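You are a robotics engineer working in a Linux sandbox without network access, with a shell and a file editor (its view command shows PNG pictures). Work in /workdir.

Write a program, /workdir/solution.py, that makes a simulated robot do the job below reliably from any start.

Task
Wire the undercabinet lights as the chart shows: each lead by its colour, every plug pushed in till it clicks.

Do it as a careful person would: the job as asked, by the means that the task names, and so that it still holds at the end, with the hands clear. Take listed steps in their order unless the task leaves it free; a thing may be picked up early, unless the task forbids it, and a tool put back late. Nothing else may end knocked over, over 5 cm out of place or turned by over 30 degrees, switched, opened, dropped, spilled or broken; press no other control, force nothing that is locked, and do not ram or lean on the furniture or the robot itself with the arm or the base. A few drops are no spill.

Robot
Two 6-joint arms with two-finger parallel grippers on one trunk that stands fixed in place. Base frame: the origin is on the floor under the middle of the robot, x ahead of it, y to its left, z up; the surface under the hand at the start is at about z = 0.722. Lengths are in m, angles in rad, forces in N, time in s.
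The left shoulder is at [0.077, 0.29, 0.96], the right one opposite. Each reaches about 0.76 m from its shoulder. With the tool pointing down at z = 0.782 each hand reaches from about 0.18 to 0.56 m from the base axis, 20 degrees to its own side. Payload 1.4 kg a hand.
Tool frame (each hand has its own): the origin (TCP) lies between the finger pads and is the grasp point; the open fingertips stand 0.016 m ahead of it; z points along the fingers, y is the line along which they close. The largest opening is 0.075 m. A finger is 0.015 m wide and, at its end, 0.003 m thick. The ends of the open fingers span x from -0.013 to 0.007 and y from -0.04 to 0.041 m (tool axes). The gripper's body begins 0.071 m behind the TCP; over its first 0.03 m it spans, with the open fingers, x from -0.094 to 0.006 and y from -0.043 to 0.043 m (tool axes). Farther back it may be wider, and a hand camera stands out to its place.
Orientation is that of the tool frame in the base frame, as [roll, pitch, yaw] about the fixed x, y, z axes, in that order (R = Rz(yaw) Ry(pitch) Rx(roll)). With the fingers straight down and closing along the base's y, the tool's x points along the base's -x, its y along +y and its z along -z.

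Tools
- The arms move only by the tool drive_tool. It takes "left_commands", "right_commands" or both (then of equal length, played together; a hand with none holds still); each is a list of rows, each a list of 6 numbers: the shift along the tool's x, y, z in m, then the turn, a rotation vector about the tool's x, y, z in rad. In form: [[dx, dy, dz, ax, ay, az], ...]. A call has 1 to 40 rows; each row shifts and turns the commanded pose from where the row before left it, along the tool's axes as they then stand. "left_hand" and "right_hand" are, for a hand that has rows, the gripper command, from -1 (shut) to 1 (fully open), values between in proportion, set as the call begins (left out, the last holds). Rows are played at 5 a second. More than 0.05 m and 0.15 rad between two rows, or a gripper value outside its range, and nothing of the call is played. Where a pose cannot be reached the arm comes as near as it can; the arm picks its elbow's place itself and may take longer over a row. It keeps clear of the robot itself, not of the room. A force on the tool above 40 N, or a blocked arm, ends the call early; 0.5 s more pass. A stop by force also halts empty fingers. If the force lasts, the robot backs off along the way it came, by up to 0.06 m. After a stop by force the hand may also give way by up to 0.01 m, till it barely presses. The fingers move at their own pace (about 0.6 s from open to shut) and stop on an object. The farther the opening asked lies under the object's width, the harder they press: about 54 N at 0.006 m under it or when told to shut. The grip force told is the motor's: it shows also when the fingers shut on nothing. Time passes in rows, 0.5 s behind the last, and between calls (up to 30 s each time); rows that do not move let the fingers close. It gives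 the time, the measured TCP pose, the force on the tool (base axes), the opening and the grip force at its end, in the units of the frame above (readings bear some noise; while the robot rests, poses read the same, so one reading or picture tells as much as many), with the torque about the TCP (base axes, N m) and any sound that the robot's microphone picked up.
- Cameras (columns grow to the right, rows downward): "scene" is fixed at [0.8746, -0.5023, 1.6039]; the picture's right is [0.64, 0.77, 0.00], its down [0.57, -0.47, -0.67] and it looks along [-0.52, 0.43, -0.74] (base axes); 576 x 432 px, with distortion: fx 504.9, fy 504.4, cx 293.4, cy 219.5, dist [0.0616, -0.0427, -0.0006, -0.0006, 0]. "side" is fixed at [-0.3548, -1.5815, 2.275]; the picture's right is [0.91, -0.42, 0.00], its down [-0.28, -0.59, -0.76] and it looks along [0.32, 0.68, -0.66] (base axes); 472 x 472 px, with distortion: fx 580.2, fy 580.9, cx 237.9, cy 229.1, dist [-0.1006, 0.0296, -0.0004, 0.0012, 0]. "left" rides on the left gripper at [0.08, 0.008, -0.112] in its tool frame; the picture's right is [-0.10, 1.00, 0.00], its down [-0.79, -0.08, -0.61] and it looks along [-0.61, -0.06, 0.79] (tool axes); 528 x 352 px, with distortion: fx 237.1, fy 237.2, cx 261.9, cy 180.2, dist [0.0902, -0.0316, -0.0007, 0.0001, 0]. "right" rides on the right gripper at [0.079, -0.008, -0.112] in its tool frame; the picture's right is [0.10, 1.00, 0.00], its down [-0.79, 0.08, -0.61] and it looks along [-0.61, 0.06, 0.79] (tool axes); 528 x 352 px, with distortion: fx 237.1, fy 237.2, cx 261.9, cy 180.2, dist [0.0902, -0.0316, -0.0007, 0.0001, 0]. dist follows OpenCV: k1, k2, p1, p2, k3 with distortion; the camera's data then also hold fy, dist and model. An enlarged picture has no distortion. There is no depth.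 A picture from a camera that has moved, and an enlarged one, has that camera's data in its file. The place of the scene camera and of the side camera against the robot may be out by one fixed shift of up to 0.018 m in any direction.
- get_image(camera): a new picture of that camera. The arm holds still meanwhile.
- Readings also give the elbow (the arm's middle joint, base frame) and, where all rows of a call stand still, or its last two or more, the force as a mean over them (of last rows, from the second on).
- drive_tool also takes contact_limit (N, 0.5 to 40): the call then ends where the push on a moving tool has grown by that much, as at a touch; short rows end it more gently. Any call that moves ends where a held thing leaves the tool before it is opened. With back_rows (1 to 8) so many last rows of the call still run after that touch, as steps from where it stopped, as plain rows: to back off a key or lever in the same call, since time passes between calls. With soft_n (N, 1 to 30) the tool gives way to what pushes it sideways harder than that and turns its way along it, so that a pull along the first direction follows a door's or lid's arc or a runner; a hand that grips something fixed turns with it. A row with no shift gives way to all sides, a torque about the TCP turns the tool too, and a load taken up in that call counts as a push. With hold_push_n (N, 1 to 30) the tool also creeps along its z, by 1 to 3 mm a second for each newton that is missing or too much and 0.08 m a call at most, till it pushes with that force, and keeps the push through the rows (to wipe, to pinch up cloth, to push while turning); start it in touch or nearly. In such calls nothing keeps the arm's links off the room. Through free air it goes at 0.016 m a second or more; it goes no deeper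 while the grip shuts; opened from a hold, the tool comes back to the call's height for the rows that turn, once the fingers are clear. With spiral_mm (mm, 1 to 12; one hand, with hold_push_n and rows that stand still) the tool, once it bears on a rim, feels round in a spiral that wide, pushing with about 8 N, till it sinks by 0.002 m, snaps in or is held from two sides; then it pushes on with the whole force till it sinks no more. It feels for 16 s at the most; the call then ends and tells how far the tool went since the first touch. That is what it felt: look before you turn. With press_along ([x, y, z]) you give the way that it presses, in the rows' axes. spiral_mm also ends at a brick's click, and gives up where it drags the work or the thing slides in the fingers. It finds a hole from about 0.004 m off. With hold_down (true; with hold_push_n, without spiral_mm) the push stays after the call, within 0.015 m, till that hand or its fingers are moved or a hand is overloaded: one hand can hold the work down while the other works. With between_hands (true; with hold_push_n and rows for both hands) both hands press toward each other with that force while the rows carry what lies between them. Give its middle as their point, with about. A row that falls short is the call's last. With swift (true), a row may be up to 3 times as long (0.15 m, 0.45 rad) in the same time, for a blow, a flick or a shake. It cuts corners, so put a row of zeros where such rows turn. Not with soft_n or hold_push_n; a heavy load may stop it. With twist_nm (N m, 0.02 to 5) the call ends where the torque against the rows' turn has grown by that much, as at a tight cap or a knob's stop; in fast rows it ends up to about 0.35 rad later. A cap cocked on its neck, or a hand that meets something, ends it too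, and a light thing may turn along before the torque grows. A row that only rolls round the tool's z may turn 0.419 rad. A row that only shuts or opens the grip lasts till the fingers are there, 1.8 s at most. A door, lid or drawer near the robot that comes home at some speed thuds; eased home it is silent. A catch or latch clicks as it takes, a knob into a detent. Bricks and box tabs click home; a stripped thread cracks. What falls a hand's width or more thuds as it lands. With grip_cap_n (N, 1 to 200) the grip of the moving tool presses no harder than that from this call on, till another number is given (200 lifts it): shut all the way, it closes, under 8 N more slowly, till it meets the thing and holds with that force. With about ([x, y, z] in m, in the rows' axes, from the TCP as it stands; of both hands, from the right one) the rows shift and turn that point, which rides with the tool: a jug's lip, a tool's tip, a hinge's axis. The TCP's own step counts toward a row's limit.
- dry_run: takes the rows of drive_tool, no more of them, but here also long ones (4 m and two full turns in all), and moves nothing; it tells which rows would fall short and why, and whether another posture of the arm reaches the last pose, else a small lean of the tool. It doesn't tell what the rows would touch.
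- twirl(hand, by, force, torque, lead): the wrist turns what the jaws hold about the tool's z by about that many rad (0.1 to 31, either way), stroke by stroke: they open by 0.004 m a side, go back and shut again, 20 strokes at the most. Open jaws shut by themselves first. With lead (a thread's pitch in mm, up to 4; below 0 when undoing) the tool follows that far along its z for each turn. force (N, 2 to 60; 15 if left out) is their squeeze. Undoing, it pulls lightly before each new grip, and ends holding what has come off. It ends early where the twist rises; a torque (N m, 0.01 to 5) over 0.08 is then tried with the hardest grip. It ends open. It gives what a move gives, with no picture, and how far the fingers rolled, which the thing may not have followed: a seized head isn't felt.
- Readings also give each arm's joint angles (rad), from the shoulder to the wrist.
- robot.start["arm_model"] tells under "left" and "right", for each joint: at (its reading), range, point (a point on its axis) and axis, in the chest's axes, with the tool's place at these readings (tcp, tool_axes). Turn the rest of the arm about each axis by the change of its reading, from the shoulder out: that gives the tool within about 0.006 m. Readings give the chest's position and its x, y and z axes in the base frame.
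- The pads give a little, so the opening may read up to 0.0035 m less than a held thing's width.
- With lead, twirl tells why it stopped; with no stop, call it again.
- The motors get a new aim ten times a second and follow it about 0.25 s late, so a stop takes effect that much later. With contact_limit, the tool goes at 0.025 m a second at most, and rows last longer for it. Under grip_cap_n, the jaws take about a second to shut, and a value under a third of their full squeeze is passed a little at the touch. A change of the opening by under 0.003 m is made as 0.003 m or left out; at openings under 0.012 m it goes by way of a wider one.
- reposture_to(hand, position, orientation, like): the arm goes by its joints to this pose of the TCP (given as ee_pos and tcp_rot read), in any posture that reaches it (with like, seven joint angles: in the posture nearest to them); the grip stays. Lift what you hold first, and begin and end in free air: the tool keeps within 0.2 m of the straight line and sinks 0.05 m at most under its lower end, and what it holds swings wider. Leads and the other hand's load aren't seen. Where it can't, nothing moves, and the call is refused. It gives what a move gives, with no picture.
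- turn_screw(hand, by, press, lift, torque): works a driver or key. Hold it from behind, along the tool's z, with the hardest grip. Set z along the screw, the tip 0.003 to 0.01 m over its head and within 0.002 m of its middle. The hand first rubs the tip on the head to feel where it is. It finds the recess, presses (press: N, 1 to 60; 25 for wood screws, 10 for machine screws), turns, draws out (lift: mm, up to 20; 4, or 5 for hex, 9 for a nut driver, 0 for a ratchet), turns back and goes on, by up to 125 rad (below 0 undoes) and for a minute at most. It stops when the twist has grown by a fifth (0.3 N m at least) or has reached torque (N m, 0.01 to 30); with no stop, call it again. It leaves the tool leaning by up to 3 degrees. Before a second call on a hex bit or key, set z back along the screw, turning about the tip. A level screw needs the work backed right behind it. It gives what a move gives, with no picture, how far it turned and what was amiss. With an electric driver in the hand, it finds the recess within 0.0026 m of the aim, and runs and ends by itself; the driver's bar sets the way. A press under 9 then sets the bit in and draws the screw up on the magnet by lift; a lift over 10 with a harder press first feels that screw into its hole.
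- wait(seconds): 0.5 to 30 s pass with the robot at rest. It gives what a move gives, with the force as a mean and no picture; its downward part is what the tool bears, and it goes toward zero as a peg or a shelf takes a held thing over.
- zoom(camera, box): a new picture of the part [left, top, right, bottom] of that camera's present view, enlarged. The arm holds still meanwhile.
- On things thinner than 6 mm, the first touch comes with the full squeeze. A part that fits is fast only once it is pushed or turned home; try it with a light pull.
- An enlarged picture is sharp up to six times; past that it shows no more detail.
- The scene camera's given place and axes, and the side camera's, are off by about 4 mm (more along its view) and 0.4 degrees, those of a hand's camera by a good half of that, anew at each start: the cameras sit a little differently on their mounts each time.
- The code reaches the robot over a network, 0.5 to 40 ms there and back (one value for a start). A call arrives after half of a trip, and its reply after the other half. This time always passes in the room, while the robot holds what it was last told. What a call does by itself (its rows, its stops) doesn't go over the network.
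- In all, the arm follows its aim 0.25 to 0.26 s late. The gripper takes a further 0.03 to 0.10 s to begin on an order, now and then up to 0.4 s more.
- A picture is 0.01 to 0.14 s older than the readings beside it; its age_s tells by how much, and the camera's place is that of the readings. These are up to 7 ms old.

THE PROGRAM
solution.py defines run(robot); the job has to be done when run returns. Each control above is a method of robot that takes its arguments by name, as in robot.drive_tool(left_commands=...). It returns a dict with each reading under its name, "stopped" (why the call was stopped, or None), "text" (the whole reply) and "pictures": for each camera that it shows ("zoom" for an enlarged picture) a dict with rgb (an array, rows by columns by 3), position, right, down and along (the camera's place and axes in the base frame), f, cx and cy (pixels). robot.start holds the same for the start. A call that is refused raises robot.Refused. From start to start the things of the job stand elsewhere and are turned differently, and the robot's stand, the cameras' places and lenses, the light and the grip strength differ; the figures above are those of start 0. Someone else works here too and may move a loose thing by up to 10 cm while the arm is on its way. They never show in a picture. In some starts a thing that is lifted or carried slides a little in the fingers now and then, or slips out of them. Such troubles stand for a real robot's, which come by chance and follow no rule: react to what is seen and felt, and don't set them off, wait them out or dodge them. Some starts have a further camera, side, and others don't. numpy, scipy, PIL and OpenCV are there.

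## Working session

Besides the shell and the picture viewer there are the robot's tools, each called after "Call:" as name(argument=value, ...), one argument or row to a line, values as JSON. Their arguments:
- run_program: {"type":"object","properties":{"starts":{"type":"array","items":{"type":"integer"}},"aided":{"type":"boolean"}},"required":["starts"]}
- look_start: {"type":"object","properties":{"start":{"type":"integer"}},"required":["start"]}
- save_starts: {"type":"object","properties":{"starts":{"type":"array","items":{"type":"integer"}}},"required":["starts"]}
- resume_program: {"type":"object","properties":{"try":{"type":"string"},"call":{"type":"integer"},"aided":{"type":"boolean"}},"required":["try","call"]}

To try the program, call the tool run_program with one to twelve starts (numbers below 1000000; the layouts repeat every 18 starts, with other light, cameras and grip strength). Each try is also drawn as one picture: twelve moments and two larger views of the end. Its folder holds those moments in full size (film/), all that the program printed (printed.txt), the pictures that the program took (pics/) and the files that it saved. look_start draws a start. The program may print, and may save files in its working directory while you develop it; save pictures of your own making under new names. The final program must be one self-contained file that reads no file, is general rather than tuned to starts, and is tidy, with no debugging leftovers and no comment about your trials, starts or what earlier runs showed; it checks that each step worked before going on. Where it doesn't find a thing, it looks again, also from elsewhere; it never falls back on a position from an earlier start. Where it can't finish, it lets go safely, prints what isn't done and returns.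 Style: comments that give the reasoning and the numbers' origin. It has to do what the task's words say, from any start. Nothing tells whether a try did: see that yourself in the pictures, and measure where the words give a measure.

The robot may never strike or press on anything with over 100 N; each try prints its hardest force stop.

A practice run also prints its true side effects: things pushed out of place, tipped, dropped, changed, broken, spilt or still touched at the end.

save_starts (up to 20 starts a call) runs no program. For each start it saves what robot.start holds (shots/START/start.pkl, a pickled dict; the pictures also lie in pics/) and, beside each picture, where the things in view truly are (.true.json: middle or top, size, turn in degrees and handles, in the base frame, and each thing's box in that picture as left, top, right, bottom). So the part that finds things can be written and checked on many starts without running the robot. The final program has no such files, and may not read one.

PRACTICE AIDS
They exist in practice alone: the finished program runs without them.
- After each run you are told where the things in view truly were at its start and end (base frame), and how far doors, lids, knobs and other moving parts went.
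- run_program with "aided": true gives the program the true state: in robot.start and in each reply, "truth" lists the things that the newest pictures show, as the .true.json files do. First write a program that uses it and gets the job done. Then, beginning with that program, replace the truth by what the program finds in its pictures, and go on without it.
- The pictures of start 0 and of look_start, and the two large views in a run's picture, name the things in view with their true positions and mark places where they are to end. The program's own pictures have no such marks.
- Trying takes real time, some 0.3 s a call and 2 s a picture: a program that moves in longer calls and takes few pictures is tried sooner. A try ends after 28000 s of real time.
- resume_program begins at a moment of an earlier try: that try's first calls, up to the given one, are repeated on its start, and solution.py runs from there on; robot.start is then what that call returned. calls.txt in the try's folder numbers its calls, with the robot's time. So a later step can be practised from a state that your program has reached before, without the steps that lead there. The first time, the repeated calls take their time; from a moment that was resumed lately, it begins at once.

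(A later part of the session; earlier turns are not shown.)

```bash
cd /workdir; awk -F'[][]' '$2>=115 && $2<=190' runs/015_start0/log.txt | grep -v "learn" | cut -c1-160; echo; awk -F'[][]' '$2>=473 && $2<=490' runs/015_start0/log.txt | grep -v "learn" | cut -c1-160; echo;  awk -F'[][]' '$2>=540 && $2<=660' runs/015_start0/log.txt | grep -v "learn\|SURVEY\|TROUBLE" | cut -c1-160
```

```text
[115] inhand [ 0.5  0.7 -0.4 -0.1 -1.3 -0.4] 62 0.72
[115] hole DIMMER A 0 [-0.    0.17  0.01] 0.6875
[115] gate [-44.9   0.9  -0.1  -0.5  -1.1   0.6] [-6.6 -4.3  2.9] 
[119] gate2 [-28.1   0.3  -0.6   0.1   0.1   0.2] [-6.5 -4.3  1. ] 
[120] touch [-22.2   0.5  -0.3   0.1   0.1  -0.1] [-5.8 -4.7  2.4] 
[121] push 2 [-21.1   0.2  -0.   -0.1   0.2   0.1] [-8.9 -5.1  1.2] 
[122] push 4 [-19.9  -0.3   0.    0.1   0.1  -0. ] [-8.8 -2.1  2.4] 
[123] push 6 [-18.2  -0.    0.6   0.1   0.2   0.1] [-12.8  -6.2   2.3] 
[124] push 8 [-16.    0.    1.2   0.2  -0.1   0. ] [-13.3  -2.1   0.7] 
[125] depth [-19.6   0.4   0.6   0.    0.2   0.4]
[126] push 10 [-14.8   0.2   1.4   0.1   0.1   0.1] [-9.7  1.6  4. ] 
[127] push 12 [-13.4   0.3   1.6   0.    0.1   0. ] [-22.3  -6.7   2.7] 
[128] push 14 [-12.3   0.2   1.7   0.    0.2   0. ] [-17.2  -0.8   3. ] 
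[129] push 16 [-8.   0.9  2.   0.1 -0.5 -0.1] [-22.   -5.9   0. ] heard: snap
[130] push 18 [-6.8  0.4  2.1 -0.1 -0.4 -0.2] [-20.7  -1.2   3.1] 
[131] push 11 [-9.9  0.8  1.8  0.3 -0.3  0.2] [-1.7  5.6  1.5] 
[132] push 4 [-11.8   0.1   1.   -0.1  -0.3   0.4] [0.9 5.9 3. ] 
[133] push 0 [-13.2  -0.1   0.6  -0.1   0.    0.5] [3.2 5.4 3.2] 
[134] SEATED DIMMER A 18 [-14.1   0.2   0.3  -0.1  -0.    0.6]
[138] check DIMMER A [ 0.2  0.1  0.4 -1.2 -0.6 -0. ] 0.61
[142] SURVEY yellow [ -72.  -292.   -52.5] [1.1, 1.13] truth [ -76. -287.    7.   35.   90.] [-7. 28. 36. 42. 90.]
[144] spot yellow [ -72.  -292.   -52.5] [ -70.9 -294.5    6.3  -54.9   -0.7    0.6] 118 0.79 truth [ -76. -287.    7.   35.   90.] [-7. 28. 36. 42. 90.]
[149] closed 0.0129 [ 0.  -0.5  0.4 -0.1 -0.1 -0.3] [-1.1  0.1  5.3]
[155] inhand [ 1.2  0.3 -1.3 -0.   0.2  0.7] 60 0.7
[155] hole BAR 0 [-0.    0.27  0.13] 0.8125
[155] gate [-43.3   1.    1.3   0.3  -0.2  -0.7] [-4.4 -0.3  1.8] 
[159] gate2 [-30.    0.7   0.    0.1   0.2   0.3] [-4.7 -1.7  2.1] 
[160] touch [-25.4   0.6  -0.9   0.    0.8   0.2] [-6.5 -1.3  1.7] 
[161] push 2 [-24.9   0.8  -1.6   0.1   0.3   0.1] [ 0.8  0.9 -0.6] 
[162] push 4 [-24.4   1.4  -1.3   0.2   0.2   0.1] [-4.1 -0.6 -1. ] 
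[163] push 6 [-23.6   0.3  -1.    0.3  -0.   -0.1] [-4.4  1.9  1.2] 
[164] push 8 [-22.8   0.3  -0.7   0.4  -0.1  -0.1] [-10.5   1.6  -0.9] 
[165] depth [-26.    1.5  -2.4   0.3   0.    0.1]
[166] push 5 [-23.8   0.5  -1.2   0.3  -0.    0. ] [-6.4  0.6 -1.3] 
[167] push 2 [-24.8   0.6  -1.3   0.3  -0.    0.1] [ 0.6  0.9 -3.4] 
[168] push 0 [-25.5   0.3  -1.9   0.2   0.1   0. ] [ 1.   0.4 -2.4] 
[174] inhand [-1.   0.1  1.2 -0.1 -0.5 -0.7] 63 0.73
[174] hole BAR 0 [-0.    0.26  0.1 ] 0.75
[174] gate [-39.8   1.2  -0.6  -0.2  -0.7   0.3] [-5.  -0.7  0.7] 
[178] gate2 [-29.9  -0.5  -0.2  -0.1   0.1   0.1] [-3.7  0.   2.5] 
[179] touch [-23.2   0.1  -0.7  -0.1   0.4   0.1] [-6.5 -0.5  3.3] 
[180] push 2 [-22.7   0.9  -0.6  -0.    0.3   0.2] [-4.  -0.8  2.1] 
[181] push 4 [-21.9   0.1  -0.3  -0.1  -0.   -0. ] [-2.3  0.4  3.7] 
[182] push 6 [-21.4  -0.2  -0.   -0.1  -0.   -0. ] [-5.9  1.1  4.1] 
[183] push 8 [-20.7   0.2   0.1   0.1   0.    0.1] [-15.8  -1.3   5.4] 
[184] depth [-23.3   0.2  -0.8   0.1   0.2   0.1]
[185] push 5 [-21.5  -0.1   0.1   0.2   0.2   0.1] [-7.4  0.4  4.9] 
[186] push 2 [-22.5   0.3  -0.4   0.3   0.4   0.2] [-2.9 -0.4  2.2] 
[187] push 0 [-23.3   1.1  -0.6   0.3   0.3   0.4] [-3.  -1.1  2.2] 

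[473] gate2 [-29.   -0.8  -0.2  -0.2   0.2   0.2] [-2.5 -0.8  0.2] 
[474] touch [-23.5   0.4  -0.2  -0.3  -0.    0.2] [-4.7 -0.5  2.1] 
[475] push 2 [-22.    0.    0.5   0.1   0.1   0. ] [-2.9  1.3  1. ] 
[476] push 4 [-19.8   0.3   1.1   0.1   0.2  -0. ] [-8.8 -0.3  1.8] 
[477] push 6 [-17.8   0.3   1.2   0.3   0.   -0.2] [-8.8 -1.1  2.1] 
[478] push 8 [-16.2   0.4   1.5   0.3   0.1  -0. ] [-14.5  -1.3   2.1] 
[479] depth [-19.2   0.4   0.6   0.2   0.4   0. ]
[480] push 10 [-14.    0.3   1.6   0.3  -0.1  -0.1] [-15.6  -0.7   2.5] 
[481] push 12 [-10.8   0.7   2.    0.2  -0.4  -0.1] [-21.6  -2.8   3.2] heard: snap
[482] push 14 [-9.8  0.2  2.  -0.  -0.   0.1] [-24.5  -1.7   6.7] 
[483] push 8 [-12.2   0.3   1.6  -0.    0.1   0.2] [-4.6  0.6  3.8] 
[484] push 4 [-13.6   0.9   1.   -0.1   0.4   0.4] [-8.2 -0.7  2.5] 
[485] push 0 [-14.9   0.3   0.5  -0.    0.5   0.5] [2.1 0.1 1.8] 
[486] SEATED BAR 14 [-14.9   0.2   0.7  -0.2   0.5   0.4]
[490] check BAR [ 0.2  0.5  0.5 -0.9 -0.3 -0.3] 0.67

[540] closed 0.0132 [ 1.9 -1.7  0.1 -0.3 -0.2  0.2] [-1.4  2.2  5.3]
[546] inhand [  1.2  -0.3  -6.    0.7 -10.    0.6] 66 0.77
[546] hole DIMMER B 0 [-0.    0.33  0.21] 0.65625
[546] gate [-45.6  -1.1   3.8  -0.3 -10.3  -1.1] [-4.5  4.1  2.2] 
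[550] gate2 [-29.3  -0.4   0.1  -0.    0.1  -0.3] [-4.8  4.4  1.4] 
[551] touch [-23.    0.2   0.1  -0.1   0.4  -0.1] [-5.8  5.6  1.7] 
[552] push 2 [-22.   -0.3  -0.1   0.1   0.4  -0.1] [ 1.4 -3.9  5.1] 
[553] push 4 [-21.4   0.4   0.2   0.1   0.2   0. ] [-5.3  0.3  2.4] 
[554] push 6 [-20.6   0.7   0.3   0.1   0.1   0. ] [-8.4  2.2  2.6] 
[555] push 8 [-19.6   1.    0.8   0.3   0.    0.2] [-5.1 -4.1  4.4] 
[556] depth [-23.   -0.2  -0.3   0.1   0.3  -0.2]
[557] push 10 [-15.6   1.2   1.5   0.4  -0.6   0.2] [-15.1   5.9   2.5] 
[558] push 12 [-11.8   1.7   1.3   0.4  -0.8   0.3] [-17.7   6.5   3.1] heard: snap
[559] push 14 [-10.2   2.6   1.8   0.9  -0.5  -0.4] [-18.7   2.    5.3] 
[560] push 8 [-12.4   1.6   1.2   0.7  -0.3  -0.6] [-7.2 -4.4  7.3] 
[561] push 4 [-14.3   0.9   1.    0.6  -0.1  -0.8] [-11.7   6.6   5.4] 
[562] push 0 [-15.5   0.3   0.8   0.5   0.2  -0.9] [-7.2  5.3  4.6] 
[563] SEATED DIMMER B 14 [-16.2   0.    1.1   0.4   0.2  -1.2]
[567] check DIMMER B [-1.3  0.4  0.4  2.4 -1.  -0.1] 0.77
[601] spot red [-20.  484.  142.5] [-19.3 483.1   6.8 143.4  -0.8  -0.1] 135 0.95 truth [   3.  490.    7. -126.   90.] [ -23.  457.    7. -126.   90.]
[604] closed 0.0129 [-0.3  0.7  0.1  0.1  0.2 -0.1] [-5.  -2.3  4.3]
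[604] landing [-110.   100.     6.9 -107.3    0.     0. ]
[607] hang [-77.2 239.2 434.3  71.1   2.9 -42. ] [-59. 243. 429. -20.  81.] [-14. 218.  33.  76.  18.]
[618] spot red [-106.  100.  -75.] [-108.4   93.9    7.1  -69.3   13.6    3.7] 90 0.63 truth [-99. 110.  11.  20.  74.] [-20. 236.   7.  16.  90.]
[623] closed 0.0129 [ 1.5 -0.1  0.4  0.1 -0.3  0.1] [ 1.2 -0.9  2.9]
[629] inhand [ 2.6 -0.3 -6.8 -0.1 15.1  0.5] 50 0.62
[629] hole DIMMER IN 0 [-0.    0.13  0.25] 0.65625
[629] gate [-45.   -0.1   4.3   0.8  15.   -0.4] [-3.4  2.5  1.6] 
[633] gate2 [-28.1  -0.7   1.4  -0.   -0.6   0.1] [-3.6  2.2  3.2] 
[634] touch [-21.1  -0.1   0.5   0.3   0.2  -0.3] [-5.2  2.5  2.1] 
[635] push 2 [-20.9   0.4   0.2   0.4   0.2  -0.1] [-9.6  4.6  6.3] 
[636] push 4 [-20.5   0.6   0.3   0.7  -0.    0. ] [-10.    3.2   7.6] 
[637] push 6 [-19.5   0.7   0.6   0.7  -0.    0.1] [-14.5   6.2   8.2] 
[638] push 8 [-16.4   1.3   1.4   0.6  -0.4   0.5] [-13.2   3.7   4.4] 
[639] depth [-18.8  -0.5   0.4   0.7  -0.2   0.2]
[640] push 10 [-13.8   1.7   1.7   0.5  -0.6   0.4] [-12.6   0.6   4.4] 
[641] push 12 [-10.6   1.9   2.    0.7  -0.8   0.6] [-20.9   5.    4.9] heard: snap
[642] push 14 [-9.7  2.7  2.1  1.  -0.6  0.5] [-24.7   3.3   8.7] 
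[643] push 8 [-11.9   1.4   1.3   1.1  -0.5   0.2] [-10.5  -1.9   7.9] 
[644] push 4 [-12.7   1.1   1.    0.9  -0.4  -0.1] [-7.5  1.   5.1] 
[645] push 0 [-13.7   0.6   0.6   0.7  -0.2  -0.2] [-4.2 -2.4  4.7] 
[646] SEATED DIMMER IN 14 [-14.3  -0.3   0.6   0.9  -0.3  -0.3]
[650] check DIMMER IN [-0.8  0.1  0.8  0.9 -0.2 -0.1] 0.93
[656] spot red [-42.  224.    7.5] [-42.6 223.    6.7   8.2  -1.6  -2.3] 128 0.85 truth [-6. 74. 36. 90. 90.] [-30. 230.   7.  99.  90.]
[660] closed 0.0129 [ 1.3 -0.3 -0.2 -0.1 -0.3  0.1] [ 0.1 -1.   3.5]
```

```bash
cd /workdir; awk -F'[][]' '$2>=660' runs/015_start0/log.txt | grep -v "learn\|SURVEY" | cut -c1-140 | awk 'NR<=40 || NR>130'; grep -n "spiral" dev/*.py | head
```

```text
[660] closed 0.0129 [ 1.3 -0.3 -0.2 -0.1 -0.3  0.1] [ 0.1 -1.   3.5]
[666] inhand [-0.3 -0.3 -1.6  0.4 -0.6  0.1] 61 0.71
[666] hole DRIVER OUT 0 [-0.    0.3   0.13] 0.75
[666] gate [-43.4  -0.1  -0.6  -0.4  -0.5  -0.4] [-4.6  0.7  2.2] 
[670] gate2 [-29.7   0.5  -0.6  -0.    0.2   0.1] [-4.   0.2  2.8] 
[671] touch [-23.8  -0.2  -0.6   0.    0.7   0.3] [-7.3 -0.1  4.4] 
[672] push 2 [-23.2  -0.1  -0.4  -0.    0.1  -0.2] [-3.4 -0.2  5. ] 
[673] push 4 [-22.3  -0.2   0.    0.1   0.2  -0.2] [-10.7   0.9   3.2] 
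[674] push 6 [-21.4   0.4   0.3   0.    0.3  -0.1] [-14.5   0.7   6.4] 
[675] push 8 [-20.7   0.8   0.7  -0.1   0.2  -0.3] [-14.5  -1.9   4.4] 
[676] depth [-23.8   0.   -0.6  -0.    0.4  -0.5]
[677] push 5 [-22.2   0.3   0.3  -0.2   0.4  -0.3] [-4.  -0.7  3.2] 
[678] push 2 [-23.    0.5  -0.1  -0.1   0.3  -0.4] [ 0.  -2.4  4.2] 
[679] push 0 [-23.8  -0.2  -0.4  -0.2   0.   -0.6] [ 3.  -0.7  1.9] 
[685] inhand [ 0.1  0.3  0.3 -0.1  0.1 -0.1] 64 0.74
[685] hole DRIVER OUT 0 [-0.    0.33  0.16] 0.84375
[685] gate [-38.9   0.4   0.3   0.   -0.4   0.5] [-4.7  0.4  1.9] 
[689] gate2 [-30.8   0.9  -0.4  -0.1   0.3   0. ] [-4.5  0.2  2. ] 
[690] touch [-23.3  -0.3  -0.5  -0.    0.7  -0. ] [-6.9  0.3  4.1] 
[691] push 2 [-22.9  -0.5  -0.4  -0.    0.1  -0.1] [-0.9  0.5  6.1] 
[692] push 4 [-22.3   0.1  -0.3   0.   -0.1   0.1] [-7.2 -0.9  5.6] 
[693] push 6 [-21.8  -0.1  -0.1  -0.   -0.4  -0. ] [-8.1  0.5  5.6] 
[694] push 8 [-20.6   0.1   0.4  -0.   -0.4   0.1] [-14.9   1.9   3.2] 
[695] depth [-23.6  -0.2  -1.   -0.   -0.2  -0. ]
[696] push 5 [-21.9   0.2   0.1  -0.1  -0.3   0. ] [-2.5 -1.5  5. ] 
[697] push 2 [-22.9   0.   -0.4  -0.3  -0.3  -0.1] [-2.   0.8  3. ] 
[698] push 0 [-23.5  -0.5  -0.7  -0.3  -0.3  -0.2] [-2.9  0.6  3.6] 
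[704] inhand [-0.4 -0.3  0.1  0.3 -0.3  0.7] 63 0.73
[704] hole DRIVER OUT 0 [-0.    0.36  0.15] 0.78125
[704] gate [-40.   -0.8  -0.1   0.1  -0.2  -0.7] [-5.1 -0.2  1.3] 
[708] gate2 [-28.5   0.1   0.    0.2  -0.1  -0.1] [-3.6  0.8  1.6] 
[709] touch [-23.7   0.3   0.3   0.    0.5   0. ] [-4.3  0.3  1.6] 
[710] push 2 [-23.1  -0.4  -0.   -0.    0.3  -0. ] [ 0.5 -0.4  0.7] 
[711] push 4 [-22.1   0.4   0.3  -0.1   0.1   0.2] [-6.7  0.5 -0.6] 
[712] push 6 [-21.3  -0.4   0.3  -0.2   0.    0.1] [-6.4  1.2  2.6] 
[713] push 8 [-20.5   0.1   0.8  -0.1   0.1   0.3] [-15.2   2.6   3.3] 
[714] depth [-23.1  -0.1  -0.5  -0.    0.2   0.2]
[715] push 5 [-21.7   0.3   0.2  -0.1   0.2   0.2] [-2.7 -0.7  3.8] 
[716] push 2 [-22.5   0.2   0.   -0.2  -0.1   0.1] [ 1.3 -0.6  2.4] 
[717] push 0 [-23.4  -1.1  -0.3  -0.3  -0.1  -0.1] [ 2.3 -1.   3.2] 
[871] push 0 [-14.   -0.5   0.4  -0.4  -0.   -0.2] [-0.1 -0.7  2.3] stops so far: 1
[872] SEATED DRIVER OUT 12 [-14.4  -0.9   0.3  -0.4  -0.1  -0.1]
[876] check DRIVER OUT [ 0.4 -0.1  0.2  6.2 -0.3  1.2] 0.72
[877] END ['BAR', 'DIMMER A', 'DIMMER B', 'DIMMER IN', 'DRIVER OUT'] [877]
```

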